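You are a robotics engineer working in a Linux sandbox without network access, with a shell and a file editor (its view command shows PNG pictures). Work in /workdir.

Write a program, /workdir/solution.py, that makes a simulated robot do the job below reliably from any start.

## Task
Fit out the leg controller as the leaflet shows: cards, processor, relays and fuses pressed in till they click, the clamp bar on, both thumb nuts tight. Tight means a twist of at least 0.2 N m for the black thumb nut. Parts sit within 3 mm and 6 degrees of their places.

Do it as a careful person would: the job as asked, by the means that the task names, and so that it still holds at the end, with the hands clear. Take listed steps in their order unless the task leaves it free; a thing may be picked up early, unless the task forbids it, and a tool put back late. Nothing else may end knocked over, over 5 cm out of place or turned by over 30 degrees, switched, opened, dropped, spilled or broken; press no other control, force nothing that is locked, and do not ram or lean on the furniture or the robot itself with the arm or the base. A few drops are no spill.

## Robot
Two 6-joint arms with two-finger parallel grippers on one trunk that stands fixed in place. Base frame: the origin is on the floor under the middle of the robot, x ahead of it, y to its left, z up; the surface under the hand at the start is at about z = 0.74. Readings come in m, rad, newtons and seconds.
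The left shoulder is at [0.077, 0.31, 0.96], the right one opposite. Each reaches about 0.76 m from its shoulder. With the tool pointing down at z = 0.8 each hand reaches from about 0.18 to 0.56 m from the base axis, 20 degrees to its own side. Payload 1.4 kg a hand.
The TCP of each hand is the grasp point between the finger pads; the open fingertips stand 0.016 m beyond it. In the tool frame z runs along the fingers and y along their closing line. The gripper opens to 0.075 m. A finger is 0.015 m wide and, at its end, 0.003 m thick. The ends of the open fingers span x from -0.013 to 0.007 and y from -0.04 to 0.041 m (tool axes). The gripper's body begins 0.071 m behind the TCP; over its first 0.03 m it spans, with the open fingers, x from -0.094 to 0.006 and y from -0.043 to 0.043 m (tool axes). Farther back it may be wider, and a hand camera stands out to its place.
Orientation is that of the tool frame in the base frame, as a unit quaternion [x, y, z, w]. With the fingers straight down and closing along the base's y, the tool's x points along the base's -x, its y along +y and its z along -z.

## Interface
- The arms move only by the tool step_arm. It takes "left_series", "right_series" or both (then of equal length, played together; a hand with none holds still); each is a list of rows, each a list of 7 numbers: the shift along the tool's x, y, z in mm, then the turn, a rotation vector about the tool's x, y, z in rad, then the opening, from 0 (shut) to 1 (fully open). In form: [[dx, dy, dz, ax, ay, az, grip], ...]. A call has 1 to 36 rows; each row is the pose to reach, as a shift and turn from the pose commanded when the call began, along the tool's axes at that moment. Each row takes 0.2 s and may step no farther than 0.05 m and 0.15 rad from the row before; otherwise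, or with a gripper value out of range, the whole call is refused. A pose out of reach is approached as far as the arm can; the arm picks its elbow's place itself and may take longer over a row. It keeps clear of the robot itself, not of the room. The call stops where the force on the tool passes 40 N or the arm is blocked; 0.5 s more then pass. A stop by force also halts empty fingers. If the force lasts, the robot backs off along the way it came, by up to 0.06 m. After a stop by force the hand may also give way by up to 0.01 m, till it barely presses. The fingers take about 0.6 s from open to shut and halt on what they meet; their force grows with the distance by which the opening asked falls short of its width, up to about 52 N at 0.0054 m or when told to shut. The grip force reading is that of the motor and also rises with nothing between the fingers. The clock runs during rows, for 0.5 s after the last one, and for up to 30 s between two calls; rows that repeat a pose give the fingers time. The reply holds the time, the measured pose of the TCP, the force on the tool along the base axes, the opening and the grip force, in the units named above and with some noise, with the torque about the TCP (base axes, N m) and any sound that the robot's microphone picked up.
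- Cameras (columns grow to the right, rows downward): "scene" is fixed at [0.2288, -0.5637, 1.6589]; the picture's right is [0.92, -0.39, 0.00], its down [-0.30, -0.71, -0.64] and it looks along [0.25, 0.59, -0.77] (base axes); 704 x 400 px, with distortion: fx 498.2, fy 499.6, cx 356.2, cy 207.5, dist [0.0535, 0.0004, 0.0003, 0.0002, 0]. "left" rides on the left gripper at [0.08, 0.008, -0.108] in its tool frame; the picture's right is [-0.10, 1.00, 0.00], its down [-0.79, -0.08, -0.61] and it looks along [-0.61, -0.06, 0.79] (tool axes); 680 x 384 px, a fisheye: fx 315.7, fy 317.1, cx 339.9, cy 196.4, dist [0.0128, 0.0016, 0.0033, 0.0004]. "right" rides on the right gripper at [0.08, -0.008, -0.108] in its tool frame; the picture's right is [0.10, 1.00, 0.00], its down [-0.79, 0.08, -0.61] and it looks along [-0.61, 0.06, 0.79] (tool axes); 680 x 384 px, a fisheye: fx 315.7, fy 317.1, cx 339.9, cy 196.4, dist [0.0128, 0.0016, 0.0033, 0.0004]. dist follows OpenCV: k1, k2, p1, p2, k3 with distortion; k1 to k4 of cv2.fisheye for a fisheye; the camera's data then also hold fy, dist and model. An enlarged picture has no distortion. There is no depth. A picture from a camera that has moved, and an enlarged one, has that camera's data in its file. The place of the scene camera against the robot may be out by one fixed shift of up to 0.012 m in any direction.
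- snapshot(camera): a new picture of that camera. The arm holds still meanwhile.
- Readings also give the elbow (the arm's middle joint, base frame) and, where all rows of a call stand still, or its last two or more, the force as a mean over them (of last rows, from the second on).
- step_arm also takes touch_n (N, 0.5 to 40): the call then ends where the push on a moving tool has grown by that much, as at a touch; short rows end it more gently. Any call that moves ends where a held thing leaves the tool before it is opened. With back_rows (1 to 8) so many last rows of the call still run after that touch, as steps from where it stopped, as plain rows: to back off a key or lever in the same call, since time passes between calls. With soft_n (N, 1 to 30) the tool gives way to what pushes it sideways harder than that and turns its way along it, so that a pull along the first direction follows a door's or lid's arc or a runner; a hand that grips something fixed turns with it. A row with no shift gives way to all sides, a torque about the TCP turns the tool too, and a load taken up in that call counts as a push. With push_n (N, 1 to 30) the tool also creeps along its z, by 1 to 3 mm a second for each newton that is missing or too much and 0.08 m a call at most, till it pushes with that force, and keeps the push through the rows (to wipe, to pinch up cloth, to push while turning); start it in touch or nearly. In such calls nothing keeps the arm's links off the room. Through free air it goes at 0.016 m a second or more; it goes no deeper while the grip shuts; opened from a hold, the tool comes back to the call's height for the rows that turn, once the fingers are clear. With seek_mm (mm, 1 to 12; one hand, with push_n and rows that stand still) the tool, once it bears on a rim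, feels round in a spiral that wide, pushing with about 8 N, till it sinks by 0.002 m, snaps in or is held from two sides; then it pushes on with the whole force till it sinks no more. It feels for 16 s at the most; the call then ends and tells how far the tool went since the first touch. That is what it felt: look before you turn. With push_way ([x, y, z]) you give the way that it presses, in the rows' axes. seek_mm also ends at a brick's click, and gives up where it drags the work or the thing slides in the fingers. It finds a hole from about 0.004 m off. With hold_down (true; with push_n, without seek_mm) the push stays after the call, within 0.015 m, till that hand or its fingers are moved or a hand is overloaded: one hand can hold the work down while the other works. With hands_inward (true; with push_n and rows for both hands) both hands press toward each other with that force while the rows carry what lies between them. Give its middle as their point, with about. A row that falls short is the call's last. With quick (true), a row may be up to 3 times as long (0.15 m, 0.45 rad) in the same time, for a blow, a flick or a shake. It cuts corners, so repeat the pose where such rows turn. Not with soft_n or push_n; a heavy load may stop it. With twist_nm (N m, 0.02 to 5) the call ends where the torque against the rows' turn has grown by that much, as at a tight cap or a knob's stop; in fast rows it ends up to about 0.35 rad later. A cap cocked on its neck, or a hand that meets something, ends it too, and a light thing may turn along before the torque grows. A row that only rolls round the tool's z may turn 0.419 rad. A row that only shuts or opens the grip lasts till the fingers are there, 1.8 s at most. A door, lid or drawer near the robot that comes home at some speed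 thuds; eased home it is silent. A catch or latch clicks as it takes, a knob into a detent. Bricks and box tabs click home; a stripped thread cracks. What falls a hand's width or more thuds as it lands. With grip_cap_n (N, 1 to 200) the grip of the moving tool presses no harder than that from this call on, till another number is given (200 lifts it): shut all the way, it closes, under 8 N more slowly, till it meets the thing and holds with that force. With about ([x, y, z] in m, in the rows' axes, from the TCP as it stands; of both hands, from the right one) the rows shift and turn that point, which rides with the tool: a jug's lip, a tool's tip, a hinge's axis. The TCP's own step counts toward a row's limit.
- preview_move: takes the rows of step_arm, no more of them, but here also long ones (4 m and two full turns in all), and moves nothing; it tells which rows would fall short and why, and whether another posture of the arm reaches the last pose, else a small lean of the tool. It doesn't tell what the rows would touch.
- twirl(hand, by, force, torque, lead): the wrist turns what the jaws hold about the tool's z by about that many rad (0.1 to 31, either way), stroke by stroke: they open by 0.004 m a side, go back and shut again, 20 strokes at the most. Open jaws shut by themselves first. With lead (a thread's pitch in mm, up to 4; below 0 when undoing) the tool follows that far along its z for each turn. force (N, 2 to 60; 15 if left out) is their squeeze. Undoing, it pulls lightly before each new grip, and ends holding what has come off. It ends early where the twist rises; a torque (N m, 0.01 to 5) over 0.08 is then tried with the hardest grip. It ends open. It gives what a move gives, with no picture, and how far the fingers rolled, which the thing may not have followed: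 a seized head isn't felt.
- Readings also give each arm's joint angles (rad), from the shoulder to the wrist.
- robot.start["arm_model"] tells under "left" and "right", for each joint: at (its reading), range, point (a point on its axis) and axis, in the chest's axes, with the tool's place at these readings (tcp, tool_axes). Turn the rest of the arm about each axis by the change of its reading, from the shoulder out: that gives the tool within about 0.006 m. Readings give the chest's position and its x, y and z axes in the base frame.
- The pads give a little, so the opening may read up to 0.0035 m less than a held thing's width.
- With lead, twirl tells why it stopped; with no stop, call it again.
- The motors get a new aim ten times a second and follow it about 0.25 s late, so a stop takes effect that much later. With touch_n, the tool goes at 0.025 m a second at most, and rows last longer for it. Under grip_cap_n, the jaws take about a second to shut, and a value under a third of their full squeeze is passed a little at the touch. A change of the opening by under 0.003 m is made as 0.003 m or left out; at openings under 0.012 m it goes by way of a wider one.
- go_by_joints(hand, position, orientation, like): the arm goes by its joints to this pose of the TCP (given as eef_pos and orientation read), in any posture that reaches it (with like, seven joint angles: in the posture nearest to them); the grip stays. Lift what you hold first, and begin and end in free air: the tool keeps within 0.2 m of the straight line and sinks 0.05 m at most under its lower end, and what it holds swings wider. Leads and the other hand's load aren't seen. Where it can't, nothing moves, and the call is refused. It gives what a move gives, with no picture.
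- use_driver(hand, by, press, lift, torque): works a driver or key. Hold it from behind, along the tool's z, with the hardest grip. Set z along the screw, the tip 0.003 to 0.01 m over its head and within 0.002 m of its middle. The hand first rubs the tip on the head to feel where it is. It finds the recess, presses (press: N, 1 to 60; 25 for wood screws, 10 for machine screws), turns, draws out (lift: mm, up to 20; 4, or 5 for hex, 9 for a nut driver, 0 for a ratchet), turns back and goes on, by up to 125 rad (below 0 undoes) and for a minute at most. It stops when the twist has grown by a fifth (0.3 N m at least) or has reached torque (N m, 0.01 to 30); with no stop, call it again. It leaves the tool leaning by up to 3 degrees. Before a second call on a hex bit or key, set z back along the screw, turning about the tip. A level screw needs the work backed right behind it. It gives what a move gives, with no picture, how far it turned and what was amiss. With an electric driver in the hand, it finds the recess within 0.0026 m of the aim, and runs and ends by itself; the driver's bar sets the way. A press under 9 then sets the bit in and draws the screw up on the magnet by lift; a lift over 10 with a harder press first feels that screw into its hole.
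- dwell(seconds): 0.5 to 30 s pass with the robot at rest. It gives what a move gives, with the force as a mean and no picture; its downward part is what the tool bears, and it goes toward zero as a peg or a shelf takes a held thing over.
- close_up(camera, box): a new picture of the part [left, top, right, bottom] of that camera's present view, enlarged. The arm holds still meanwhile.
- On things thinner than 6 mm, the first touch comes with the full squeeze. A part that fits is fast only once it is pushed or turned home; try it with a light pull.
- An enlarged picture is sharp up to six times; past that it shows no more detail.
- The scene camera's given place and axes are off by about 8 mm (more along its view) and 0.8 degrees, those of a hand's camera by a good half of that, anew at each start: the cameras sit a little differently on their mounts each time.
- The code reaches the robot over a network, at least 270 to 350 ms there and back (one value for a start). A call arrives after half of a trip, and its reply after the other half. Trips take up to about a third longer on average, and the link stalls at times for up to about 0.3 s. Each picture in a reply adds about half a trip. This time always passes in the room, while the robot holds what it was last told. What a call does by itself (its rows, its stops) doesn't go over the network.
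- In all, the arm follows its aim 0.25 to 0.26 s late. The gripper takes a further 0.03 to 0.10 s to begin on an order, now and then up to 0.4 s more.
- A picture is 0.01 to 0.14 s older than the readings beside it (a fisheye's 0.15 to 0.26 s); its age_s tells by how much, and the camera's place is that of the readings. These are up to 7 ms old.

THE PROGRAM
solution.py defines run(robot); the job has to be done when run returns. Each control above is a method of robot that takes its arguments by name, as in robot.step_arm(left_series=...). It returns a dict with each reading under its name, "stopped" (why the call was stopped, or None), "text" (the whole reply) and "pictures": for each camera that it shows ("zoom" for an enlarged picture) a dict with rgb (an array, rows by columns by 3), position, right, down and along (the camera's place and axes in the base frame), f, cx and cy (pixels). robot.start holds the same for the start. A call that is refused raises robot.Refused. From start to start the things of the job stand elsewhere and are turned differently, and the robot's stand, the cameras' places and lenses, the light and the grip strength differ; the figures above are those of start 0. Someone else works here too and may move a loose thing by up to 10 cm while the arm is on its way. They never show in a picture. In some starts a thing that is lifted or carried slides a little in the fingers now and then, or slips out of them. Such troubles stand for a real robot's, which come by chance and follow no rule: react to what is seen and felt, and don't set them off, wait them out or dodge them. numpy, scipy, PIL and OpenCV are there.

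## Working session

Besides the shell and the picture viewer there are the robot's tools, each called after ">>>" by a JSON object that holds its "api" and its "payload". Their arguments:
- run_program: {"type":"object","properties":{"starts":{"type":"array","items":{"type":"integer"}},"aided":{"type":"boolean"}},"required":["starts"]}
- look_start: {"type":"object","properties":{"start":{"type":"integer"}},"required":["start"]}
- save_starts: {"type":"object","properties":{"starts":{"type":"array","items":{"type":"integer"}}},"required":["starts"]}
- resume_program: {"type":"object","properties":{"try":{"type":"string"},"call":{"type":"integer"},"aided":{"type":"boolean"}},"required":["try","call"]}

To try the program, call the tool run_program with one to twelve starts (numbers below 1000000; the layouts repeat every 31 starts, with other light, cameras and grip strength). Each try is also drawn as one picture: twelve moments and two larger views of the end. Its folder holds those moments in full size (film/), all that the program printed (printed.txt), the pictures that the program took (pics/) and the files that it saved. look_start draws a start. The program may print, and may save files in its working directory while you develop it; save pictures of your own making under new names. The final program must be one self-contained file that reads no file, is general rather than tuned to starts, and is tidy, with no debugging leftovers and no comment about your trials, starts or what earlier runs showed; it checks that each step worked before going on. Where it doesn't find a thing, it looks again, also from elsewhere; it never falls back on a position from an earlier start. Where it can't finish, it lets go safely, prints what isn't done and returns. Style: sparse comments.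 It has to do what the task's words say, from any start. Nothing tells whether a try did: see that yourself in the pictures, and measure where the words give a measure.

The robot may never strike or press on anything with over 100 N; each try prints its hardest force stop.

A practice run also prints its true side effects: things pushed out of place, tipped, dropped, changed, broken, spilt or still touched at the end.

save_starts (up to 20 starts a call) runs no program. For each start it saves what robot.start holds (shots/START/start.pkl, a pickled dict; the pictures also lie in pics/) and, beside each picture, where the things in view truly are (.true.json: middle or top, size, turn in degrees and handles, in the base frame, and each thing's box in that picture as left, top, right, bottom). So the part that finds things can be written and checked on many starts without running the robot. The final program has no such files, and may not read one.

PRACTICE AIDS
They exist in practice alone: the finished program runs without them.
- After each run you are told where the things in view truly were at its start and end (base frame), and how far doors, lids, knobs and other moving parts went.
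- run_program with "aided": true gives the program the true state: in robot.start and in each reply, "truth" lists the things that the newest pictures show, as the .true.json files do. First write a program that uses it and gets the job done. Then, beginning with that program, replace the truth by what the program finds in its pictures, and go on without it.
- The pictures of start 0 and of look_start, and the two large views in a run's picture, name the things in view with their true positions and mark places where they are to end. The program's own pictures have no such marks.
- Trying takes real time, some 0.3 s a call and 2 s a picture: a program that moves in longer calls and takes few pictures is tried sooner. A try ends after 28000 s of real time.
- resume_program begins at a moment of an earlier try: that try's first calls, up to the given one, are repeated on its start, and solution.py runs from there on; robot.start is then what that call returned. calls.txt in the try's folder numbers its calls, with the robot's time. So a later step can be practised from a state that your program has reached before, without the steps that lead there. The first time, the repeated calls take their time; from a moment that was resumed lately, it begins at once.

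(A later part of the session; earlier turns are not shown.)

>>> {"api": "run_program", "payload": {"starts": [0], "aided": true}}

```text
start 0: the program ran to its end; ended at 4 s after 8 calls; force stops 0; side effects: none; picture: runs/003_start0/film.png
truly, at the start (base frame, m): leg controller chassis middle [0.47, 0.054, 0.785], turned 34.0 degrees; orange clamp bar middle [0.538, 0.33, 0.763], turned -90.0 degrees; purple motor card middle [0.472, 0.412, 0.775], turned -90.0 degrees; purple motor card middle [0.472, 0.356, 0.775], turned -90.0 degrees; purple motor card middle [0.503, 0.297, 0.765], turned 102.0 degrees; purple motor card middle [0.433, 0.219, 0.756], turned 62.0 degrees; yellow blade fuse middle [0.637, -0.267, 0.756], turned 0.0 degrees; green blade fuse middle [0.447, -0.171, 0.755], turned 55.0 degrees; orange blade fuse middle [0.599, -0.318, 0.755], turned 21.0 degrees; red blade fuse middle [0.508, -0.223, 0.755], turned 148.0 degrees; blue power relay middle [0.409, -0.282, 0.751], turned 71.0 degrees; blue power relay middle [0.43, -0.372, 0.751], turned -57.0 degrees; red processor module middle [0.556, -0.156, 0.764], turned -90.0 degrees; black thumb nut middle [0.646, 0.341, 0.747], turned -87.0 degrees; black thumb nut middle [0.582, 0.403, 0.758], turned 71.0 degrees; motor card board middle [0.53, 0.33, 0.753], turned -90.0 degrees
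truly, at the end (base frame, m): leg controller chassis middle [0.47, 0.054, 0.785], turned 34.0 degrees; orange clamp bar middle [0.538, 0.33, 0.763], turned -90.0 degrees; purple motor card middle [0.472, 0.412, 0.775], turned -90.0 degrees; purple motor card middle [0.472, 0.356, 0.775], turned -90.0 degrees; purple motor card middle [0.503, 0.297, 0.765], turned 102.0 degrees; purple motor card middle [0.433, 0.219, 0.756], turned 62.0 degrees; yellow blade fuse middle [0.637, -0.267, 0.756], turned 0.0 degrees; green blade fuse middle [0.447, -0.171, 0.755], turned 55.0 degrees; orange blade fuse middle [0.599, -0.318, 0.755], turned 21.0 degrees; red blade fuse middle [0.508, -0.223, 0.755], turned 148.0 degrees; blue power relay middle [0.409, -0.282, 0.751], turned 71.0 degrees; blue power relay middle [0.43, -0.372, 0.751], turned -57.0 degrees; red processor module middle [0.556, -0.156, 0.764], turned -90.0 degrees; black thumb nut middle [0.646, 0.341, 0.747], turned -87.0 degrees; black thumb nut middle [0.582, 0.403, 0.758], turned 71.0 degrees; motor card board middle [0.53, 0.33, 0.753], turned -90.0 degrees
: 1482.8, 'cx': 148.5, 'cy': -169.9, 'age_s': 0.119, 'rgb': (397, 704, 3)}
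2.98 times; it has an f, cx and cy of its own
[{'name': 'leg controller chassis', 'centre': [0.47, 0.054, 0.785], 'size': [0.24, 0.15, 0.09], 'yaw': 34.0, 'tilt': 0, 'foot_top_z': [0.74, 0.83]}, {'name': 'orange clamp bar', 'centre': [0.538, 0.33, 0.763], 'size': [0.22, 0.02, 0.008], 'yaw': -90.0, 'tilt': 0, 'foot_top_z': [0.759, 0.767]}, {'name': 'purple motor card', 'centre': [0.472, 0.412, 0.775], 'size': [0.013, 0.044, 0.046], 'yaw': -90.0, 'tilt': 0, 'foot_top_z': [0.752, 0.798]}, {'name': 'purple motor card', 'centre': [0.472, 0.356, 0.775], 'size': [0.013, 0.044, 0.046], 'yaw': -90.0, 'tilt': 0, 'foot_top_z': [0.752, 0.798]}, {'name': 'purple motor card', 'centre': [0.503, 0.297, 0.765], 'size': [0.013, 0.044, 0.046], 'yaw': 102.0, 'tilt': 70, 'foot_top_z': [0.747, 0.784]}, {'name': 'purple motor card', 'centre': [0.433, 0.219, 0.756], 'size': [0.013, 0.044, 0.046], 'yaw': 62.0, 'tilt': 95, 'foot_top_z': [0.748, 0.765]}, {'name': 'yellow blade fuse', 'centre': [0.637, -0.267, 0.756], 'size': [0.009, 0.029, 0.032], 'yaw': 0.0, 'tilt': 14, 'foot_top_z': [0.739, 0.773]}, {'name': 'green blade fuse', 'centre': [0.447, -0.171, 0.755], 'size': [0.009, 0.029, 0.032], 'yaw': 55.0, 'tilt': 88, 'foot_top_z': [0.75, 0.76]}, {'name': 'orange blade fuse', 'centre': [0.599, -0.318, 0.755], 'size': [0.009, 0.029, 0.032], 'yaw': 21.0, 'tilt': 88, 'foot_top_z': [0.75, 0.76]}, {'name': 'red blade fuse', 'centre': [0.508, -0.223, 0.755], 'size': [0.009, 0.029, 0.032], 'yaw': 148.0, 'tilt': 88, 'foot_top_z': [0.75, 0.76]}, {'name': 'blue power relay', 'centre': [0.409, -0.282, 0.751], 'size': [0.022, 0.028, 0.035], 'yaw': 71.0, 'tilt': 90, 'foot_top_z': [0.74, 0.762]}, {'name': 'blue power relay', 'centre': [0.43, -0.372, 0.751], 'size': [0.022, 0.028, 0.035], 'yaw': -57.0, 'tilt': 90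, 'foot_top_z': [0.74, 0.762]}, {'name': 'red processor module', 'centre': [0.556, -0.156, 0.764], 'size': [0.028, 0.054, 0.023], 'yaw': -90.0, 'tilt': 0, 'foot_top_z': [0.752, 0.775]}, {'name': 'black thumb nut', 'centre': [0.646, 0.341, 0.747], 'size': [0.026, 0.026, 0.015], 'yaw': -87.0, 'tilt': 0, 'foot_top_z': [0.74, 0.755]}, {'name': 'black thumb nut', 'centre': [0.582, 0.403, 0.758], 'size': [0.026, 0.026, 0.015], 'yaw': 71.0, 'tilt': 0, 'foot_top_z': [0.751, 0.766]}, {'name': 'motor card board', 'centre': [0.53, 0.33, 0.753], 'size': [0.25, 0.2, 0.027], 'yaw': -90.0, 'tilt': 0, 'foot_top_z': [0.74, 0.767]}]
```

```bash
cd /workdir; ls -R runs/003_start0; cat runs/003_start0/printed.txt | cut -c1-600; cat runs/003_start0/calls.txt
```

```text
runs/003_start0:
calls.txt
film
film.png
pics
printed.txt
solution.py

runs/003_start0/film:
00_0s.png
01_0s.png
02_0s.png
03_0s.png
04_0s.png
05_0s.png
06_4s.png
07_4s.png
08_4s.png
09_4s.png
10_4s.png
11_4s.png

runs/003_start0/pics:
000_left.json
000_left.png
000_right.json
000_right.png
000_scene.json
000_scene.png
001_zoom.json
001_zoom.png
002_zoom.json
002_zoom.png
003_zoom.json
003_zoom.png
004_zoom.json
004_zoom.png
005_zoom.json
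005_zoom.png
006_zoom.json
006_zoom.png
007_zoom.json
007_zoom.png
008_zoom.json
008_zoom.png
['Refused', '__class__', '__delattr__', '__dict__', '__dir__', '__doc__', '__eq__', '__firstlineno__', '__format__', '__ge__', '__getattr__', '__getattribute__', '__getstate__', '__gt__', '__hash__', '__init__', '__init_subclass__', '__le__', '__lt__', '__module__', '__ne__', '__new__', '__reduce__', '__reduce_ex__', '__repr__', '__setattr__', '__sizeof__', '__static_attributes__', '__str__', '__subclasshook__', '__weakref__', '_answer', '_n', 'start']
{'position': array([ 0.2288, -0.5637,  1.6589]), 'right': array([ 0.9221, -0.3869,  0.    ]), 'down': array([-0.298 , -0.7101, -0.6379]), 'along': array([ 0.2468,  0.5882, -0.7701]), 'f': 829.2, 'cx': 115.3, 'cy': 251.7, 'age_s': 0.075, 'rgb': (397, 704, 3)}
{'position': array([ 0.2288, -0.5637,  1.6589]), 'right': array([ 0.9221, -0.3869,  0.    ]), 'down': array([-0.298 , -0.7101, -0.6379]), 'along': array([ 0.2468,  0.5882, -0.7701]), 'f': 1992.3, 'cx': -110.4, 'cy': 584.9, 'age_s': 0.092, 'rgb': (397, 704, 3)}
{'position': array([ 0.2288, -0.5637,  1.6589]), 'right': array([ 0.9221, -0.3869,  0.    ]), 'down': array([-0.298 , -0.7101, -0.6379]), 'along': array([ 0.2468,  0.5882, -0.7701]), 'f': 1660.7, 'cx': -221.9, 'cy': 371.9, 'age_s': 0.06, 'rgb': (397, 704, 3)}
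{'position': array([ 0.2288, -0.5637,  1.6589]), 'right': array([ 0.9221, -0.3869,  0.    ]), 'down': array([-0.298 , -0.7101, -0.6379]), 'along': array([ 0.2468,  0.5882, -0.7701]), 'f': 1984.1, 'cx': -30.1, 'cy': 307.3, 'age_s': 0.101, 'rgb': (397, 704, 3)}
{'position': array([ 0.2288, -0.5637,  1.6589]), 'right': array([ 0.9221, -0.3869,  0.    ]), 'down': array([-0.298 , -0.7101, -0.6379]), 'along': array([ 0.2468,  0.5882, -0.7701]), 'f': 1727.8, 'cx': -92.0, 'cy': 112.1, 'age_s': 0.096, 'rgb': (397, 704, 3)}
{'position': array([ 0.2288, -0.5637,  1.6589]), 'right': array([ 0.9221, -0.3869,  0.    ]), 'down': array([-0.298 , -0.7101, -0.6379]), 'along': array([ 0.2468,  0.5882, -0.7701]), 'f': 1653.8, 'cx': 413.8, 'cy': 107.6, 'age_s': 0.09, 'rgb': (397, 704, 3)}
{'position': array([ 0.2288, -0.5637,  1.6589]), 'right': array([ 0.9221, -0.3869,  0.    ]), 'down': array([-0.298 , -0.7101, -0.6379]), 'along': array([ 0.2468,  0.5882, -0.7701]), 'f': 1987.4, 'cx': 476.1, 'cy': 406.5, 'age_s': 0.104, 'rgb': (397, 704, 3)}
{'position': array([ 0.2288, -0.5637,  1.6589]), 'right': array([ 0.9221, -0.3869,  0.    ]), 'down': array([-0.298 , -0.7101, -0.6379]), 'along': array([ 0.2468,  0.5882, -0.7701]), 'f': 1482.8, 'cx': 148.5, 'cy': -169.9, 'age_s': 0.119, 'rgb': (397, 704, 3)}
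2.98 times; it has an f, cx and cy of its own
[{'name': 'leg controller chassis', 'centre': [0.47, 0.054, 0.785], 'size': [0.24, 0.15, 0.09], 'yaw': 34.0, 'tilt': 0, 'foot_top_z': [0.74, 0.83]}, {'name': 'orange clamp bar', 'centre': [0.538, 0.33, 0.763], 'size': [0.22, 0.02, 0.008], 'yaw': -90.0, 'tilt': 0, 'foot_top_z': [0.759, 0.767]}, {'name': 'purple motor card', 'centre': [0.472, 0.412, 0.775], 'size': [0.013, 0.044, 0.046], 'yaw': -90.0, 'tilt': 0, 'foot_top_z': [0.752, 0.798]}, {'name': 'purple motor card', 'centre': [0.472, 0.356, 0.775], 'size': [0.013, 0.044, 0.046], 'yaw': -90.0, 'tilt': 0, 'foot_top_z': [0.752, 0.798]}, {'nam
1 0.2 s close_up
2 0.8 s close_up
3 1.4 s close_up
4 1.9 s close_up
5 2.4 s close_up
6 3.0 s close_up
7 3.5 s close_up
8 4.1 s close_up
```

View /workdir/runs/003_start0/film.png

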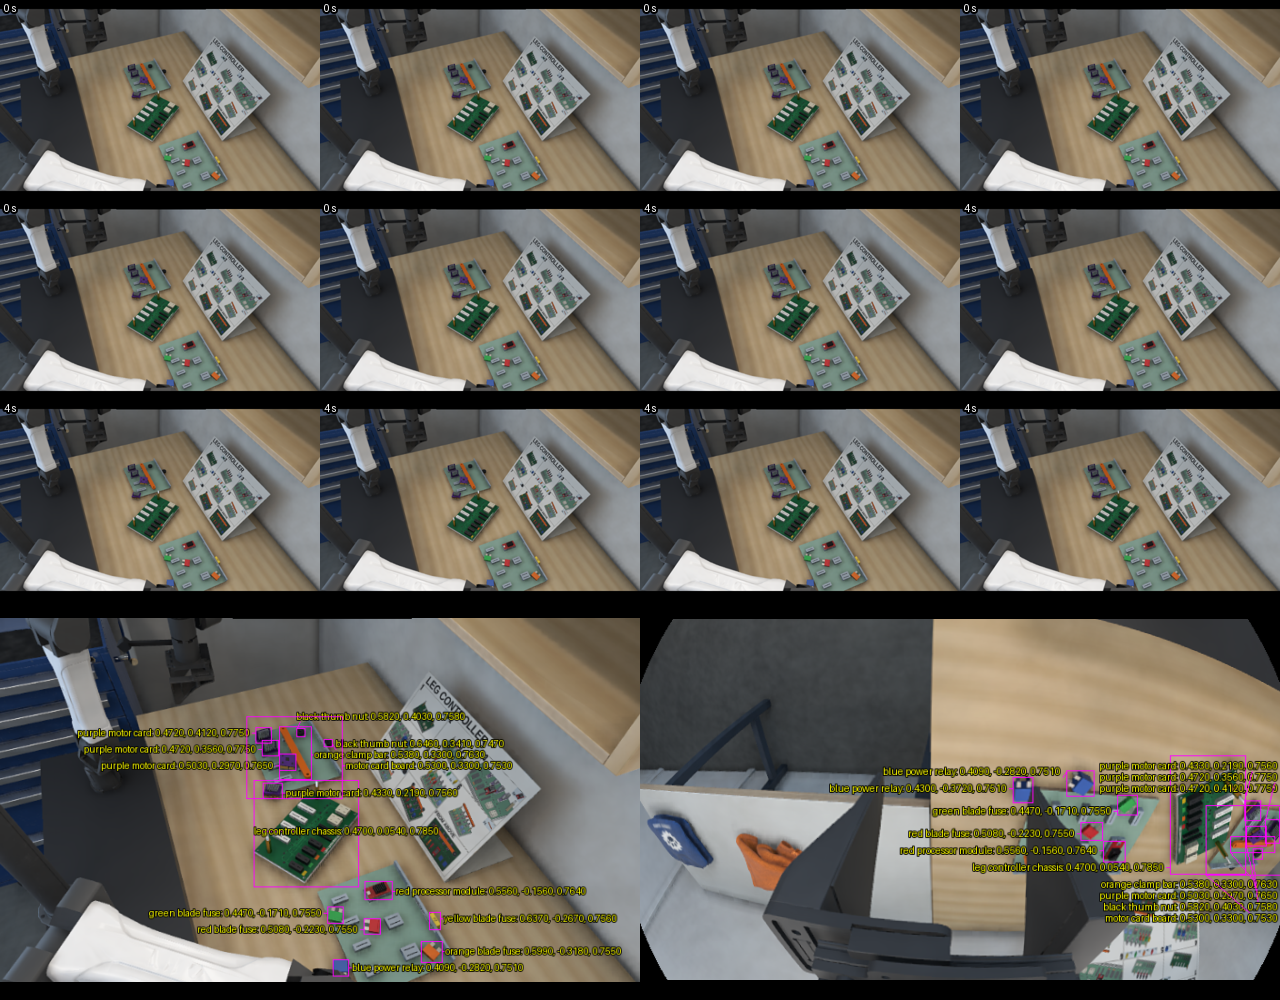

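```bash
cd /workdir; cat > mont.py <<'E'
import sys,cv2,numpy as np
def mont(files,out,cols=2,scale=1.0,label=True):
    ims=[]
    for f in files:
        im=cv2.imread(f) if isinstance(f,str) else f
        if scale!=1: im=cv2.resize(im,None,fx=scale,fy=scale,interpolation=cv2.INTER_CUBIC if scale>1 else cv2.INTER_AREA)
        if label and isinstance(f,str): cv2.putText(im,f.split('/')[-1],(5,15),0,0.5,(0,255,255),1)
        ims.append(im)
    h=max(i.shape[0] for i in ims);w=max(i.shape[1] for i in ims)
    rows=(len(ims)+cols-1)//cols
    o=np.zeros((rows*h,cols*w,3),np.uint8)
    for k,im in enumerate(ims): o[k//cols*h:k//cols*h+im.shape[0],k%cols*w:k%cols*w+im.shape[1]]=im
    cv2.imwrite(out,o)
if __name__=='__main__':
    mont(sys.argv[4:],sys.argv[1],int(sys.argv[2]),float(sys.argv[3]))
E
python3 mont.py tmp/a.png 2 1 runs/003_start0/pics/00[1-8]_zoom.png
```

```text
(no output)
```

View /workdir/tmp/a.png

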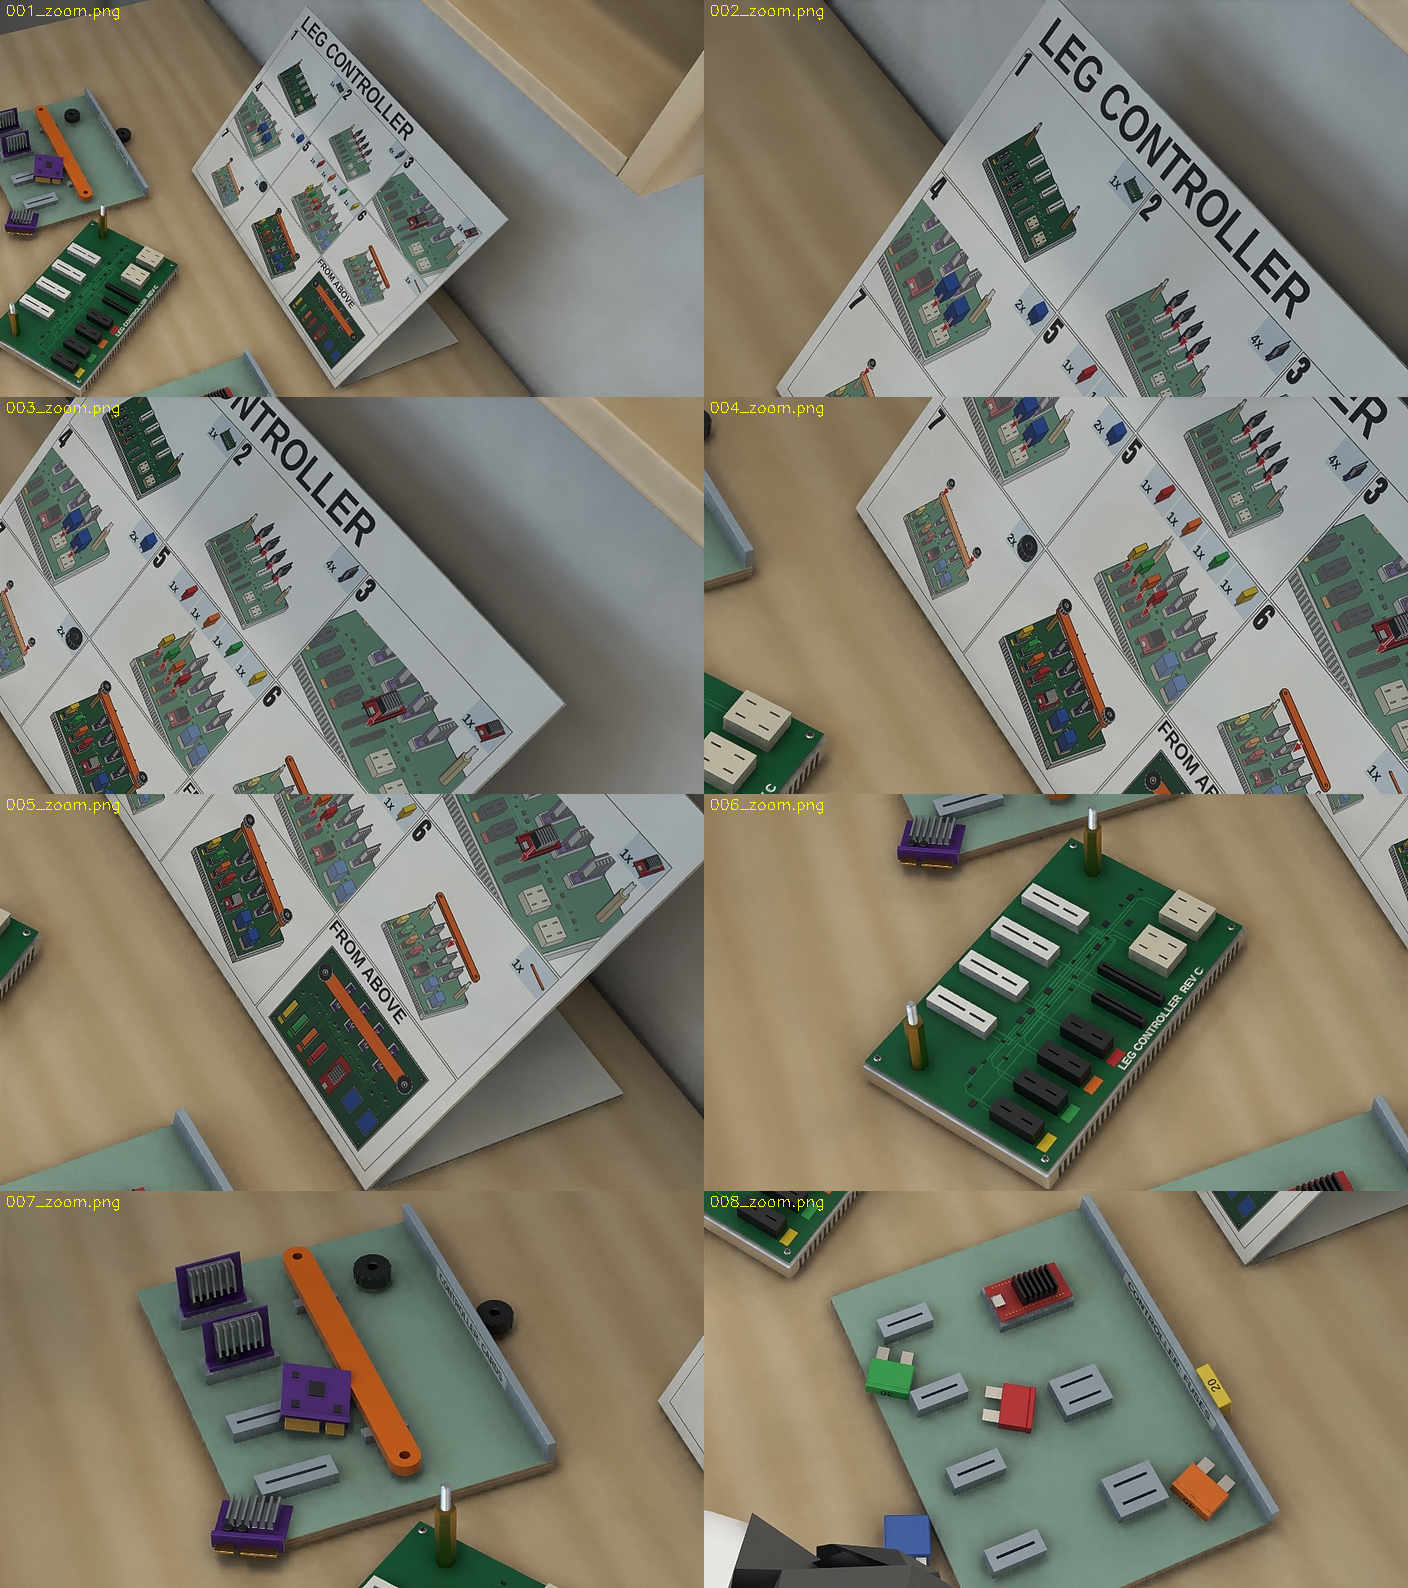

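```bash
cd /workdir; python3 -c "
import json
for i in range(31):
    T={}
    for c in ['scene','left','right']:
        for t in json.load(open(f'/workdir/shots/{i}/pics/000_{c}.true.json'))['things']:
            T[(t['name'],tuple(t['centre']))]=t
    s=f'{i:2d} '
    for k,t in sorted(T.items(),key=lambda kv:(kv[0][0].split()[-1],kv[0])):
        n=t['name'].split()
        nm=n[-1][:4] if n[-1]!='fuse' else n[0][0]+'F'
        c=t['centre']
        s+=f\"{nm}({c[0]*1000:.0f},{c[1]*1000:.0f},{c[2]*1000-740:.0f} y{t['yaw']:.0f} t{t['tilt']}) \"
    print(s)
"
```

```text
 0 bar(538,330,23 y-90 t0) boar(530,330,13 y-90 t0) card(433,219,16 y62 t95) card(472,356,35 y-90 t0) card(472,412,35 y-90 t0) card(503,297,25 y102 t70) chas(470,54,45 y34 t0) gF(447,-171,15 y55 t88) oF(599,-318,15 y21 t88) rF(508,-223,15 y148 t88) yF(637,-267,16 y0 t14) modu(556,-156,24 y-90 t0) nut(582,403,18 y71 t0) nut(646,341,7 y-87 t0) rela(409,-282,11 y71 t90) rela(430,-372,11 y-57 t90) 
 1 bar(548,226,23 y-92 t0) boar(530,-326,13 y-87 t0) card(457,110,16 y1 t95) card(481,198,35 y-92 t0) card(482,254,35 y-92 t0) card(484,310,35 y-92 t0) chas(497,-70,45 y3 t0) gF(484,-219,15 y-176 t88) oF(475,-445,15 y-76 t88) rF(458,-273,15 y-108 t88) yF(562,-362,15 y100 t88) modu(537,-205,22 y-174 t0) nut(505,361,12 y149 t58) nut(621,248,18 y126 t0) rela(413,-437,11 y7 t90) rela(609,-494,14 y-59 t90) 
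 2 bar(542,230,23 y-90 t0) boar(530,-330,13 y-90 t0) card(476,199,35 y-90 t0) card(476,255,35 y-90 t0) card(476,311,35 y-90 t0) card(490,107,16 y18 t95) chas(510,-63,45 y-15 t0) gF(445,-207,15 y122 t88) oF(403,-428,4 y-164 t88) rF(485,-328,15 y144 t88) yF(541,-466,9 y-103 t106) modu(502,-270,23 y-45 t2) nut(592,260,18 y-90 t0) nut(605,187,18 y-73 t0) rela(499,-495,14 y-47 t90) rela(576,-363,22 y116 t90) 
 3 bar(530,385,23 y-85 t0) boar(522,385,13 y-85 t0) card(447,324,22 y95 t62) card(457,460,35 y-85 t0) card(462,405,35 y-85 t0) card(467,351,36 y-85 t7) chas(528,135,45 y-172 t0) gF(523,-160,15 y2 t88) oF(592,-256,15 y164 t88) rF(550,-65,15 y90 t90) yF(490,-317,10 y-94 t90) modu(555,-108,24 y-90 t0) nut(431,515,13 y-176 t90) nut(576,483,18 y104 t0) rela(469,-235,22 y-17 t90) rela(583,-209,22 y32 t90) 
 4 bar(539,425,23 y-91 t0) boar(531,425,13 y-91 t0) card(416,353,12 y-1 t91) card(465,295,12 y-88 t114) card(474,451,35 y-91 t0) card(474,507,35 y-91 t0) chas(566,139,45 y-89 t0) gF(531,-20,15 y-112 t88) oF(591,-96,15 y-112 t88) rF(449,-2,15 y90 t87) yF(412,-252,9 y168 t105) modu(514,-93,24 y134 t0) nut(475,573,13 y9 t90) nut(598,461,18 y-143 t0) rela(470,-184,22 y-78 t90) rela(599,-237,22 y-97 t90) 
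 5 bar(535,428,23 y-90 t0) boar(527,428,13 y-90 t0) card(457,298,14 y-79 t111) card(469,398,35 y-90 t0) card(469,454,35 y-90 t0) card(470,510,35 y-90 t0) chas(509,132,45 y-91 t0) gF(438,-72,15 y-169 t88) oF(562,-103,15 y161 t88) rF(468,-102,28 y-90 t0) yF(520,-273,10 y-82 t88) modu(555,-58,24 y-90 t0) nut(585,409,18 y-75 t0) nut(595,353,18 y-77 t0) rela(436,-233,22 y-163 t90) rela(536,-171,22 y-162 t90) 
 6 bar(538,330,23 y-90 t0) boar(530,330,13 y-90 t0) card(419,280,13 y165 t95) card(472,300,35 y-90 t0) card(472,356,35 y-90 t0) card(472,412,35 y-90 t0) chas(473,51,45 y76 t0) gF(478,-115,15 y88 t90) oF(643,-51,16 y151 t180) rF(539,-223,27 y145 t0) yF(434,-294,15 y-63 t88) modu(554,-158,24 y-90 t0) nut(588,275,18 y-90 t0) nut(645,265,7 y139 t0) rela(573,-275,22 y-31 t90) rela(584,-210,22 y107 t90) 
 7 bar(517,329,23 y-88 t0) boar(509,328,13 y-88 t0) card(437,270,20 y91 t90) card(449,408,35 y-88 t0) card(450,352,35 y-88 t0) card(452,296,35 y-88 t0) chas(506,54,45 y171 t0) gF(489,-108,15 y91 t88) oF(605,-262,15 y-19 t88) rF(553,-194,15 y41 t88) yF(536,-269,15 y50 t88) modu(556,-115,22 y-125 t0) nut(574,320,18 y-76 t0) nut(585,410,18 y-73 t0) rela(503,-345,22 y-111 t90) rela(600,-320,22 y-48 t90) 
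 8 bar(523,330,23 y-83 t0) boar(514,329,13 y-83 t0) card(447,403,35 y-83 t0) card(454,347,35 y-83 t0) card(467,236,35 y-83 t0) card(501,274,24 y-173 t77) chas(511,59,45 y160 t0) gF(510,-137,15 y35 t88) oF(635,-369,4 y-165 t88) rF(559,-92,10 y89 t88) yF(462,-382,4 y-46 t88) modu(555,-158,24 y-90 t0) nut(413,464,13 y18 t90) nut(567,318,18 y3 t0) rela(516,-255,22 y-19 t90) rela(597,-94,18 y90 t107) 
 9 bar(554,328,23 y-89 t0) boar(546,328,13 y-89 t0) card(487,409,35 y-89 t0) card(488,353,35 y-89 t0) card(489,297,35 y-89 t0) card(490,241,35 y-89 t0) chas(520,50,45 y-90 t0) gF(483,-93,10 y93 t88) oF(480,-379,4 y-85 t88) rF(462,-232,15 y-27 t88) yF(451,-292,15 y-77 t88) modu(533,-202,25 y-170 t6) nut(595,320,18 y-176 t0) nut(601,418,18 y-11 t0) rela(507,-312,22 y175 t90) rela(561,-369,15 y-102 t103) 
10 bar(533,338,23 y-84 t0) boar(534,-229,13 y-85 t0) card(459,412,35 y-84 t0) card(465,356,35 y-84 t0) card(470,301,35 y-84 t0) card(476,245,35 y-84 t0) chas(513,55,45 y85 t0) gF(514,-193,15 y7 t88) oF(429,-330,10 y-176 t87) rF(455,-177,15 y0 t88) yF(504,-300,15 y-131 t88) modu(547,-115,22 y84 t0) nut(423,245,10 y111 t42) nut(632,446,7 y-73 t0) rela(568,-338,22 y-79 t90) rela(571,-191,22 y-7 t90) 
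11 bar(527,329,23 y-86 t0) boar(519,328,13 y-86 t0) card(447,214,18 y92 t90) card(455,405,35 y-86 t0) card(459,349,35 y-86 t0) card(463,293,35 y-86 t0) chas(504,55,45 y159 t0) gF(463,-180,15 y5 t88) yF(451,-357,15 y-64 t88) modu(538,-119,23 y138 t2) nut(481,458,12 y178 t66) nut(591,222,18 y47 t0) rela(490,-355,22 y-104 t90) rela(600,-309,22 y79 t90) 
12 bar(534,382,23 y-90 t0) boar(526,382,13 y-90 t0) card(398,395,9 y129 t105) card(468,407,35 y-90 t0) card(468,463,35 y-90 t0) card(485,297,26 y88 t90) chas(534,89,45 y81 t0) gF(433,-85,15 y-117 t88) oF(507,-295,15 y-5 t88) rF(470,-125,15 y-43 t88) yF(583,-148,15 y48 t88) modu(555,-108,24 y-90 t0) nut(593,520,13 y3 t90) nut(595,267,18 y44 t0) rela(534,-217,22 y-51 t90) rela(594,-208,22 y109 t90) 
13 bar(535,331,23 y-91 t0) boar(527,331,13 y-91 t0) card(439,224,18 y62 t90) card(468,302,35 y-91 t0) card(469,358,35 y-91 t0) card(470,414,35 y-91 t0) chas(512,44,45 y-99 t0) gF(555,-201,15 y-85 t88) oF(596,-215,15 y-168 t88) rF(500,-236,15 y-74 t88) yF(412,-168,4 y88 t88) modu(555,-158,24 y-90 t0) nut(583,257,18 y-22 t0) nut(644,383,7 y130 t0) rela(417,-134,15 y-178 t103) rela(539,-270,22 y156 t90) 
14 bar(545,345,23 y-79 t0) boar(537,344,13 y-79 t0) card(460,321,23 y-79 t85) card(465,413,35 y-79 t0) card(476,358,35 y-79 t0) card(503,214,16 y174 t95) chas(518,67,45 y-1 t0) gF(480,-65,4 y-105 t88) oF(745,-345,4 y-167 t88) rF(484,-179,15 y-8 t88) yF(518,-280,15 y28 t88) modu(522,-97,20 y23 t23) nut(450,448,18 y-66 t0) nut(630,226,11 y162 t57) rela(401,-209,14 y170 t90) rela(573,-206,22 y150 t90) 
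15 bar(543,228,23 y-91 t0) boar(535,229,13 y-91 t0) card(442,94,12 y-116 t93) card(477,199,35 y-91 t0) card(478,255,35 y-91 t0) card(480,311,35 y-91 t0) chas(494,-58,45 y-152 t0) gF(466,-280,15 y-13 t88) oF(604,-437,15 y-45 t88) rF(525,-318,15 y-85 t88) yF(648,-302,4 y-8 t88) modu(555,-258,24 y-90 t0) nut(458,349,18 y-66 t0) nut(597,134,18 y-37 t0) rela(467,-444,22 y-58 t90) rela(555,-501,17 y-92 t180) 
16 bar(523,433,23 y-88 t0) boar(515,433,13 y-88 t0) card(455,512,35 y-88 t0) card(457,456,35 y-88 t0) card(458,400,35 y-88 t0) card(460,345,35 y-88 t0) chas(519,157,45 y-87 t0) gF(505,-57,15 y49 t88) oF(508,-225,15 y150 t88) rF(500,-112,15 y-115 t88) yF(460,-182,15 y49 t88) modu(554,-16,23 y30 t2) nut(572,464,18 y-88 t0) nut(573,394,18 y-147 t0) rela(386,-115,14 y-147 t90) rela(602,-157,22 y62 t90) 
17 bar(538,330,23 y-90 t0) boar(530,330,13 y-90 t0) card(472,243,35 y-90 t0) card(472,299,35 y-90 t0) card(472,355,35 y-90 t0) card(472,411,35 y-90 t0) chas(476,55,45 y-92 t0) gF(476,-115,15 y1 t88) oF(417,-229,10 y-173 t89) rF(512,-205,15 y-4 t88) yF(581,-208,15 y-38 t88) modu(533,-84,13 y-84 t113) nut(472,463,12 y-172 t58) nut(645,258,7 y159 t0) rela(400,-296,11 y12 t90) rela(494,-344,22 y-76 t90) 
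18 bar(538,330,23 y-90 t0) boar(530,330,13 y-90 t0) card(472,299,35 y-90 t0) card(472,355,35 y-90 t0) card(472,411,35 y-90 t0) card(490,206,14 y-81 t90) chas(520,50,45 y-90 t0) gF(440,-111,15 y158 t88) oF(606,-226,15 y12 t88) rF(435,-178,15 y118 t88) yF(526,-346,15 y-5 t88) modu(491,-88,13 y80 t113) nut(420,449,9 y160 t24) nut(592,247,18 y-105 t0) rela(564,-277,22 y1 t90) rela(589,-345,22 y-83 t90) 
19 bar(538,231,23 y-84 t0) boar(530,230,13 y-84 t0) card(418,139,11 y168 t95) card(464,305,35 y-84 t0) card(470,249,35 y-84 t0) card(476,193,35 y-84 t0) chas(474,-55,45 y-85 t0) gF(468,-246,28 y-90 t0) oF(555,-443,15 y-169 t88) rF(530,-227,15 y-1 t88) yF(410,-318,16 y167 t180) modu(527,-305,25 y-150 t5) nut(600,209,18 y-106 t0) nut(601,121,18 y7 t0) rela(481,-481,11 y-106 t90) rela(527,-490,14 y-55 t90) 
20 bar(551,228,23 y-80 t0) boar(522,-322,13 y-88 t0) card(472,297,35 y-80 t0) card(482,242,35 y-80 t0) card(500,132,35 y-80 t0) card(503,211,34 y-49 t4) chas(507,-76,45 y170 t0) gF(513,-322,15 y8 t88) oF(394,-236,4 y-177 t88) rF(445,-266,15 y84 t88) yF(563,-204,15 y123 t88) modu(544,-249,24 y-88 t0) nut(602,277,18 y-27 t0) nut(626,119,18 y171 t0) rela(437,-452,22 y-115 t90) rela(609,-472,11 y10 t90) 
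21 bar(551,323,23 y-97 t0) boar(543,324,13 y-97 t0) card(448,199,13 y-81 t92) card(481,301,35 y-97 t0) card(489,357,35 y-97 t0) card(496,412,35 y-97 t0) chas(496,38,45 y32 t0) gF(506,-132,15 y24 t88) oF(589,-314,15 y84 t88) rF(469,-204,28 y-89 t0) yF(419,-318,8 y177 t104) modu(555,-159,24 y-89 t0) nut(594,239,18 y-69 t0) nut(614,422,18 y154 t0) rela(542,-295,29 y86 t3) rela(586,-210,22 y46 t90) 
22 bar(538,330,23 y-90 t0) boar(530,330,13 y-90 t0) card(459,211,16 y177 t95) card(472,300,35 y-90 t0) card(472,356,35 y-90 t0) card(472,412,35 y-90 t0) chas(520,50,45 y-90 t0) gF(495,-117,15 y-133 t88) oF(424,-120,9 y-178 t107) rF(472,-189,28 y-88 t0) yF(500,-341,15 y-140 t88) modu(557,-142,24 y-88 t0) nut(580,324,18 y-171 t0) nut(586,224,18 y-39 t0) rela(537,-252,22 y49 t90) rela(568,-377,14 y-79 t90) 
23 bar(538,230,23 y-90 t0) boar(530,230,13 y-90 t0) card(458,94,13 y-75 t95) card(472,255,35 y-90 t0) card(472,311,35 y-90 t0) card(483,182,21 y-90 t80) chas(515,-60,45 y-97 t0) gF(477,-327,15 y89 t88) oF(422,-472,4 y-108 t88) rF(430,-316,15 y139 t88) yF(590,-315,15 y-122 t88) modu(511,-234,22 y-1 t0) nut(592,263,18 y-153 t0) nut(648,308,7 y-163 t0) rela(471,-390,22 y1 t90) rela(558,-476,11 y66 t90) 
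24 bar(545,330,23 y-87 t0) boar(537,330,13 y-87 t0) card(476,408,35 y-87 t0) card(478,352,35 y-87 t0) card(481,297,35 y-87 t0) card(484,241,35 y-87 t0) chas(491,29,45 y166 t0) gF(501,-169,15 y167 t88) oF(568,-385,4 y-59 t88) rF(468,-202,28 y-90 t0) yF(403,-341,4 y-154 t88) modu(555,-158,24 y-90 t0) nut(595,286,18 y131 t0) nut(620,238,18 y44 t0) rela(582,-261,22 y126 t90) rela(590,-318,22 y-1 t90) 
25 bar(538,280,23 y-90 t0) boar(530,280,13 y-90 t0) card(472,193,35 y-90 t0) card(472,249,35 y-90 t0) card(472,305,35 y-90 t0) card(472,361,35 y-90 t0) chas(497,1,45 y-9 t0) gF(434,-265,15 y118 t88) oF(605,-386,15 y51 t88) rF(434,-142,11 y90 t103) yF(609,-250,15 y-86 t88) modu(511,-198,23 y-168 t4) nut(451,147,12 y0 t57) nut(475,394,18 y88 t0) rela(497,-327,22 y85 t90) rela(545,-398,22 y-81 t90) 
26 bar(538,330,23 y-90 t0) boar(530,-230,13 y-90 t0) card(461,208,18 y90 t93) card(472,300,35 y-90 t0) card(472,356,35 y-90 t0) card(472,412,35 y-90 t0) chas(520,61,45 y-93 t0) gF(468,-146,28 y-90 t0) oF(572,-194,15 y49 t88) rF(483,-78,4 y112 t88) yF(410,-218,16 y178 t180) modu(555,-158,24 y-90 t0) nut(594,218,18 y-141 t0) nut(609,469,13 y-176 t90) rela(437,-330,22 y-179 t90) rela(574,-379,11 y-172 t90) 
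27 bar(540,389,23 y-80 t0) boar(532,387,13 y-80 t0) card(460,457,35 y-80 t0) card(470,403,35 y-79 t1) card(489,381,22 y-79 t73) card(490,292,35 y-80 t0) chas(474,111,45 y159 t0) gF(547,-39,9 y135 t105) oF(413,-174,16 y-167 t180) rF(497,-127,15 y127 t88) yF(461,-289,15 y148 t88) modu(486,-26,13 y-113 t113) nut(431,505,11 y126 t55) nut(621,284,18 y159 t0) rela(511,-303,22 y-94 t90) rela(591,-194,22 y176 t90) 
28 bar(538,330,23 y-90 t0) boar(530,330,13 y-90 t0) card(472,300,35 y-90 t0) card(472,356,35 y-90 t0) card(472,412,35 y-90 t0) card(483,197,12 y-89 t114) chas(520,50,45 y-90 t0) gF(455,-98,9 y88 t108) oF(488,-286,15 y171 t88) rF(492,-223,15 y47 t88) yF(397,-321,4 y-164 t88) modu(517,-95,16 y77 t30) nut(580,435,18 y-54 t0) nut(586,211,18 y52 t0) rela(581,-281,22 y119 t90) rela(587,-368,15 y-101 t104) 
29 bar(588,330,23 y-90 t0) boar(580,330,13 y-90 t0) card(463,270,12 y174 t95) card(463,316,10 y-180 t76) card(522,356,35 y-90 t0) card(522,412,35 y-90 t0) chas(521,49,45 y79 t0) gF(545,-229,15 y108 t88) oF(591,-269,15 y48 t88) rF(479,-129,15 y165 t88) yF(544,-361,12 y-90 t121) modu(605,-158,24 y-90 t0) nut(502,452,18 y-63 t0) nut(628,229,18 y-30 t0) rela(616,-117,22 y92 t90) rela(620,-358,22 y-84 t90) 
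30 bar(538,230,23 y-90 t0) boar(530,230,13 y-90 t0) card(472,200,35 y-90 t1) card(472,256,35 y-90 t0) card(472,312,35 y-90 t0) card(491,176,22 y-90 t73) chas(514,-35,45 y-93 t0) gF(446,-175,4 y91 t88) oF(572,-189,10 y91 t85) rF(449,-267,15 y69 t88) yF(587,-319,15 y24 t88) modu(555,-258,24 y-90 t0) nut(582,300,18 y97 t0) nut(647,103,7 y74 t0) rela(477,-454,22 y-73 t90) rela(533,-474,11 y78 t90) 
```

```bash
cd /workdir; python3 -c "
import pickle,numpy as np
for i in range(31):
    s=pickle.load(open(f'shots/{i}/start.pkl','rb'))
    p=s['pictures']
    print(i,p['scene']['position'],p['scene']['along'],p['scene']['f'],p['scene']['rgb'].shape,p['left']['f'],p['left']['rgb'].shape,p['left']['model'],s['left_eef_pos'],s['right_eef_pos'],s['chest position'])
"
```

```text
0 [ 0.2288 -0.5637  1.6589] [ 0.2468  0.5882 -0.7701] 498.2 (400, 704, 3) 315.7 (384, 680, 3) fisheye [0.2706, 0.4504, 0.9646] [0.2504, -0.4718, 1.0166] [0.0, 0.0, 0.9601]
1 [ 0.008  -0.9867  1.696 ] [ 0.4045  0.6457 -0.6477] 546.3 (400, 704, 3) 315.7 (384, 680, 3) fisheye [0.2918, 0.4106, 0.963] [0.3327, -0.2119, 0.9659] [0.0, 0.0001, 0.96]
2 [ 0.3358 -0.5981  1.6542] [ 0.1329  0.5088 -0.8506] 368.6 (400, 704, 3) 315.7 (384, 680, 3) fisheye [0.3012, 0.3959, 0.9646] [0.3231, -0.2259, 0.9659] [-0.0002, -0.0, 0.9599]
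3 [ 0.0791 -0.7208  1.9152] [ 0.2478  0.5487 -0.7984] 525.4 (400, 704, 3) 315.7 (384, 680, 3) fisheye [0.2523, 0.4757, 0.9649] [0.2734, -0.4511, 1.0015] [0.0001, -0.0, 0.96]
4 [0.23   0.6794 1.6441] [ 0.1819 -0.528  -0.8296] 374.5 (400, 704, 3) 315.7 (384, 680, 3) fisheye [0.2402, 0.4855, 0.9652] [0.2814, -0.4378, 0.9644] [-0.0001, 0.0001, 0.9599]
5 [-1.5000e-03  1.0712e+00  1.5958e+00] [ 0.4016 -0.6735 -0.6205] 546.3 (400, 704, 3) 315.7 (384, 680, 3) fisheye [0.35, 0.1843, 0.965] [0.278, -0.44, 0.9983] [0.0002, 0.0002, 0.9598]
6 [ 0.2527 -0.5991  1.6155] [ 0.2197  0.6426 -0.734 ] 515.1 (400, 704, 3) 315.7 (384, 680, 3) fisheye [0.3104, 0.1204, 0.9658] [0.2508, -0.4762, 1.0028] [-0.0001, -0.0, 0.9601]
7 [0.2508 0.7027 1.5089] [ 0.2282 -0.6655 -0.7106] 429.1 (400, 704, 3) 315.7 (384, 680, 3) fisheye [0.2705, 0.456, 0.9646] [0.2539, -0.4687, 1.0023] [0.0, 0.0001, 0.9599]
8 [ 0.1496 -0.2354  2.1325] [ 0.172   0.1644 -0.9713] 530.4 (400, 704, 3) 315.7 (384, 680, 3) fisheye [0.2698, 0.4523, 0.9645] [0.3016, -0.1424, 1.0173] [-0.0, 0.0, 0.96]
9 [0.3431 0.7566 1.451 ] [ 0.1534 -0.7324 -0.6633] 416.5 (400, 704, 3) 315.7 (384, 680, 3) fisheye [0.2786, 0.4452, 0.9876] [0.2472, -0.4837, 0.9635] [0.0, -0.0001, 0.9601]
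10 [ 0.1141 -0.6097  1.9283] [ 0.2491  0.4972 -0.8311] 546.3 (400, 704, 3) 315.7 (384, 680, 3) fisheye [0.2673, 0.4512, 0.9968] [0.3424, -0.197, 0.9657] [0.0, 0.0002, 0.9602]
11 [-0.2338  0.8432  2.2333] [ 0.3613 -0.4885 -0.7942] 546.3 (400, 704, 3) 315.7 (384, 680, 3) fisheye [0.3102, 0.1274, 0.9659] [0.2515, -0.4772, 1.0123] [0.0002, 0.0001, 0.96]
12 [ 0.2453 -0.5082  1.6749] [ 0.1784  0.5704 -0.8017] 439.8 (400, 704, 3) 315.7 (384, 680, 3) fisheye [0.2528, 0.4794, 0.9655] [0.2709, -0.4483, 0.988] [-0.0, -0.0001, 0.96]
13 [0.2941 0.5657 1.6502] [ 0.1499 -0.5147 -0.8442] 424.3 (400, 704, 3) 315.7 (384, 680, 3) fisheye [0.2689, 0.4556, 0.962] [0.257, -0.4697, 0.9666] [0.0, 0.0001, 0.96]
14 [0.2442 0.6551 1.5752] [ 0.2317 -0.5857 -0.7767] 396.0 (400, 704, 3) 315.7 (384, 680, 3) fisheye [0.304, 0.1406, 0.9656] [0.2585, -0.4685, 1.023] [-0.0, 0.0001, 0.96]
15 [ 0.2707 -0.6721  1.6414] [ 0.1868  0.5697 -0.8003] 407.4 (400, 704, 3) 315.7 (384, 680, 3) fisheye [0.2943, 0.413, 0.9654] [0.2221, -0.5071, 1.0189] [-0.0001, -0.0, 0.9599]
16 [0.2252 0.1122 1.8416] [ 0.1616 -0.0713 -0.9843] 419.9 (400, 704, 3) 315.7 (384, 680, 3) fisheye [0.2347, 0.4909, 0.9845] [0.2842, -0.432, 0.9626] [0.0, 0.0001, 0.96]
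17 [ 0.1865 -0.188   1.8072] [ 0.1495  0.1925 -0.9698] 328.3 (400, 704, 3) 315.7 (384, 680, 3) fisheye [0.2643, 0.4598, 0.9639] [0.2582, -0.4637, 1.0104] [0.0001, -0.0001, 0.9601]
18 [-0.139  -0.4877  1.9705] [ 0.4743  0.3711 -0.7983] 546.3 (400, 704, 3) 315.7 (384, 680, 3) fisheye [0.2708, 0.45, 0.9641] [0.2526, -0.4754, 0.9641] [-0.0001, -0.0, 0.96]
19 [0.2741 0.4805 1.6851] [ 0.178  -0.5017 -0.8465] 463.0 (400, 704, 3) 315.7 (384, 680, 3) fisheye [0.2958, 0.4104, 0.9634] [0.2174, -0.5052, 0.9988] [-0.0001, -0.0, 0.9599]
20 [ 0.0724 -1.0552  1.6088] [ 0.3389  0.7118 -0.6152] 546.3 (400, 704, 3) 315.7 (384, 680, 3) fisheye [0.3209, 0.0856, 0.9657] [0.3175, -0.2342, 0.9659] [-0.0001, -0.0001, 0.9599]
21 [0.2864 0.6348 1.5793] [ 0.1741 -0.6059 -0.7763] 410.7 (400, 704, 3) 315.7 (384, 680, 3) fisheye [0.2737, 0.4432, 1.0057] [0.2481, -0.4791, 1.0145] [-0.0, -0.0, 0.9604]
22 [ 0.2816 -0.7156  1.3751] [ 0.2129  0.7591 -0.6151] 461.5 (400, 704, 3) 315.7 (384, 680, 3) fisheye [0.3048, 0.1363, 0.9647] [0.2959, -0.1542, 1.0248] [-0.0002, -0.0, 0.96]
23 [ 0.1765 -0.1003  1.8175] [ 0.2282  0.0809 -0.9702] 445.7 (400, 704, 3) 315.7 (384, 680, 3) fisheye [0.2935, 0.4113, 0.9624] [0.2206, -0.5088, 0.9649] [-0.0001, -0.0001, 0.9601]
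24 [ 0.2941 -0.7714  1.4588] [ 0.1366  0.759  -0.6365] 436.5 (400, 704, 3) 315.7 (384, 680, 3) fisheye [0.276, 0.4408, 0.9646] [0.2467, -0.4823, 1.0281] [-0.0001, 0.0001, 0.9599]
25 [0.3619 0.7434 1.4896] [ 0.1172 -0.7084 -0.696 ] 439.3 (400, 704, 3) 315.7 (384, 680, 3) fisheye [0.2783, 0.4447, 0.9655] [0.2469, -0.4817, 1.0166] [-0.0002, 0.0001, 0.9599]
26 [ 0.2821 -0.661   1.4921] [ 0.1712  0.6693 -0.723 ] 463.4 (400, 704, 3) 315.7 (384, 680, 3) fisheye [0.2615, 0.4632, 0.9637] [0.2989, -0.1488, 1.0138] [0.0, -0.0001, 0.96]
27 [0.2122 0.1014 1.8464] [ 0.2251 -0.1303 -0.9656] 530.7 (400, 704, 3) 315.7 (384, 680, 3) fisheye [0.3471, 0.1893, 0.9654] [0.2692, -0.4509, 0.9944] [0.0003, -0.0, 0.96]
28 [0.3525 0.7063 1.5173] [ 0.1311 -0.6672 -0.7333] 400.7 (400, 704, 3) 315.7 (384, 680, 3) fisheye [0.2713, 0.4485, 1.0041] [0.252, -0.4758, 0.9642] [-0.0, 0.0, 0.9601]
29 [0.339  0.6583 1.6077] [ 0.1549 -0.5949 -0.7887] 373.2 (400, 704, 3) 315.7 (384, 680, 3) fisheye [0.2716, 0.4517, 0.989] [0.2527, -0.4736, 0.9652] [0.0, -0.0001, 0.9601]
30 [0.2843 0.2056 1.7904] [ 0.1676 -0.2185 -0.9613] 375.6 (400, 704, 3) 315.7 (384, 680, 3) fisheye [0.2911, 0.4146, 0.9624] [0.3, -0.2564, 1.029] [0.0002, 0.0001, 0.9601]
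```

```bash
cd /workdir; cat > solution.py <<'E'
import numpy as np, os, sys, time, pickle
from scipy.spatial.transform import Rotation as Ro
def pose(r,h):
    T=np.eye(4);T[:3,:3]=Ro.from_quat(r[h+'_orientation']).as_matrix();T[:3,3]=r[h+'_eef_pos'];return T
def run(robot):
    print(os.getcwd(),os.cpu_count(),os.path.exists('/workdir/mont.py'))
    t=time.time(); a=np.random.rand(500,500)
    for i in range(20): a@a
    print('mm',time.time()-t)
    r=robot.start
    C=pose(r,'right')
    def go(p,R,grip=1,**k):
        nonlocal C
        d=C[:3,:3].T@(np.array(p)-C[:3,3]); w=Ro.from_matrix(C[:3,:3].T@R).as_rotvec()
        n=int(max(np.linalg.norm(d)/0.03,np.linalg.norm(w)/0.12))+1
        rows=[list(d*1000*(i+1)/n)+list(w*(i+1)/n)+[grip] for i in range(n)]
        t=time.time()
        r=robot.step_arm(right_series=rows,**k)
        C=np.eye(4);C[:3,:3]=R;C[:3,3]=p
        M=pose(r,'right')
        print('n',n,'real',round(time.time()-t,2),'err',np.round((M[:3,3]-C[:3,3])*1000,1),np.round(np.degrees(Ro.from_matrix(M[:3,:3]@R.T).as_rotvec()),1),r['right_contact_force'],r['stopped'],list(r['pictures']) if 'pictures' in r else None)
        return r
    D=np.diag([-1.,1,-1])
    r=go([0.4,-0.25,0.9],D); print(r['text']); print(r.keys())
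    r=go([0.4,-0.25,0.9],D)
    for i in range(8): r=go([0.4+0.001*(i+1),-0.25,0.9],D)
    for i in range(8): r=go([0.408-0.002*(i+1),-0.25,0.9],D)
    for i in range(8): r=go([0.392,-0.25+0.002*(i+1),0.9],D)
    for i in range(8): r=go([0.392,-0.234,0.9+0.002*(i+1)],D)
    r=go([0.45,-0.2,0.85],D)
    t=time.time();r=robot.snapshot(camera='right');print(time.time()-t,r['text'],r.keys())
    t=time.time();r=robot.close_up(camera='right',box=[170,96,510,288]);print(time.time()-t,r['text'])
    print(robot.preview_move(right_series=[[-200,0,0,0,0,0,1]])['text'])
    r=go([0.45,-0.2,0.85],D,0);print(r['text'])
    r=robot.snapshot(camera='right')
    r=robot.close_up(camera='right',box=[170,96,510,288])
    r=robot.dwell(seconds=1);print(r['text'])
E
```

```text
(no output)
```

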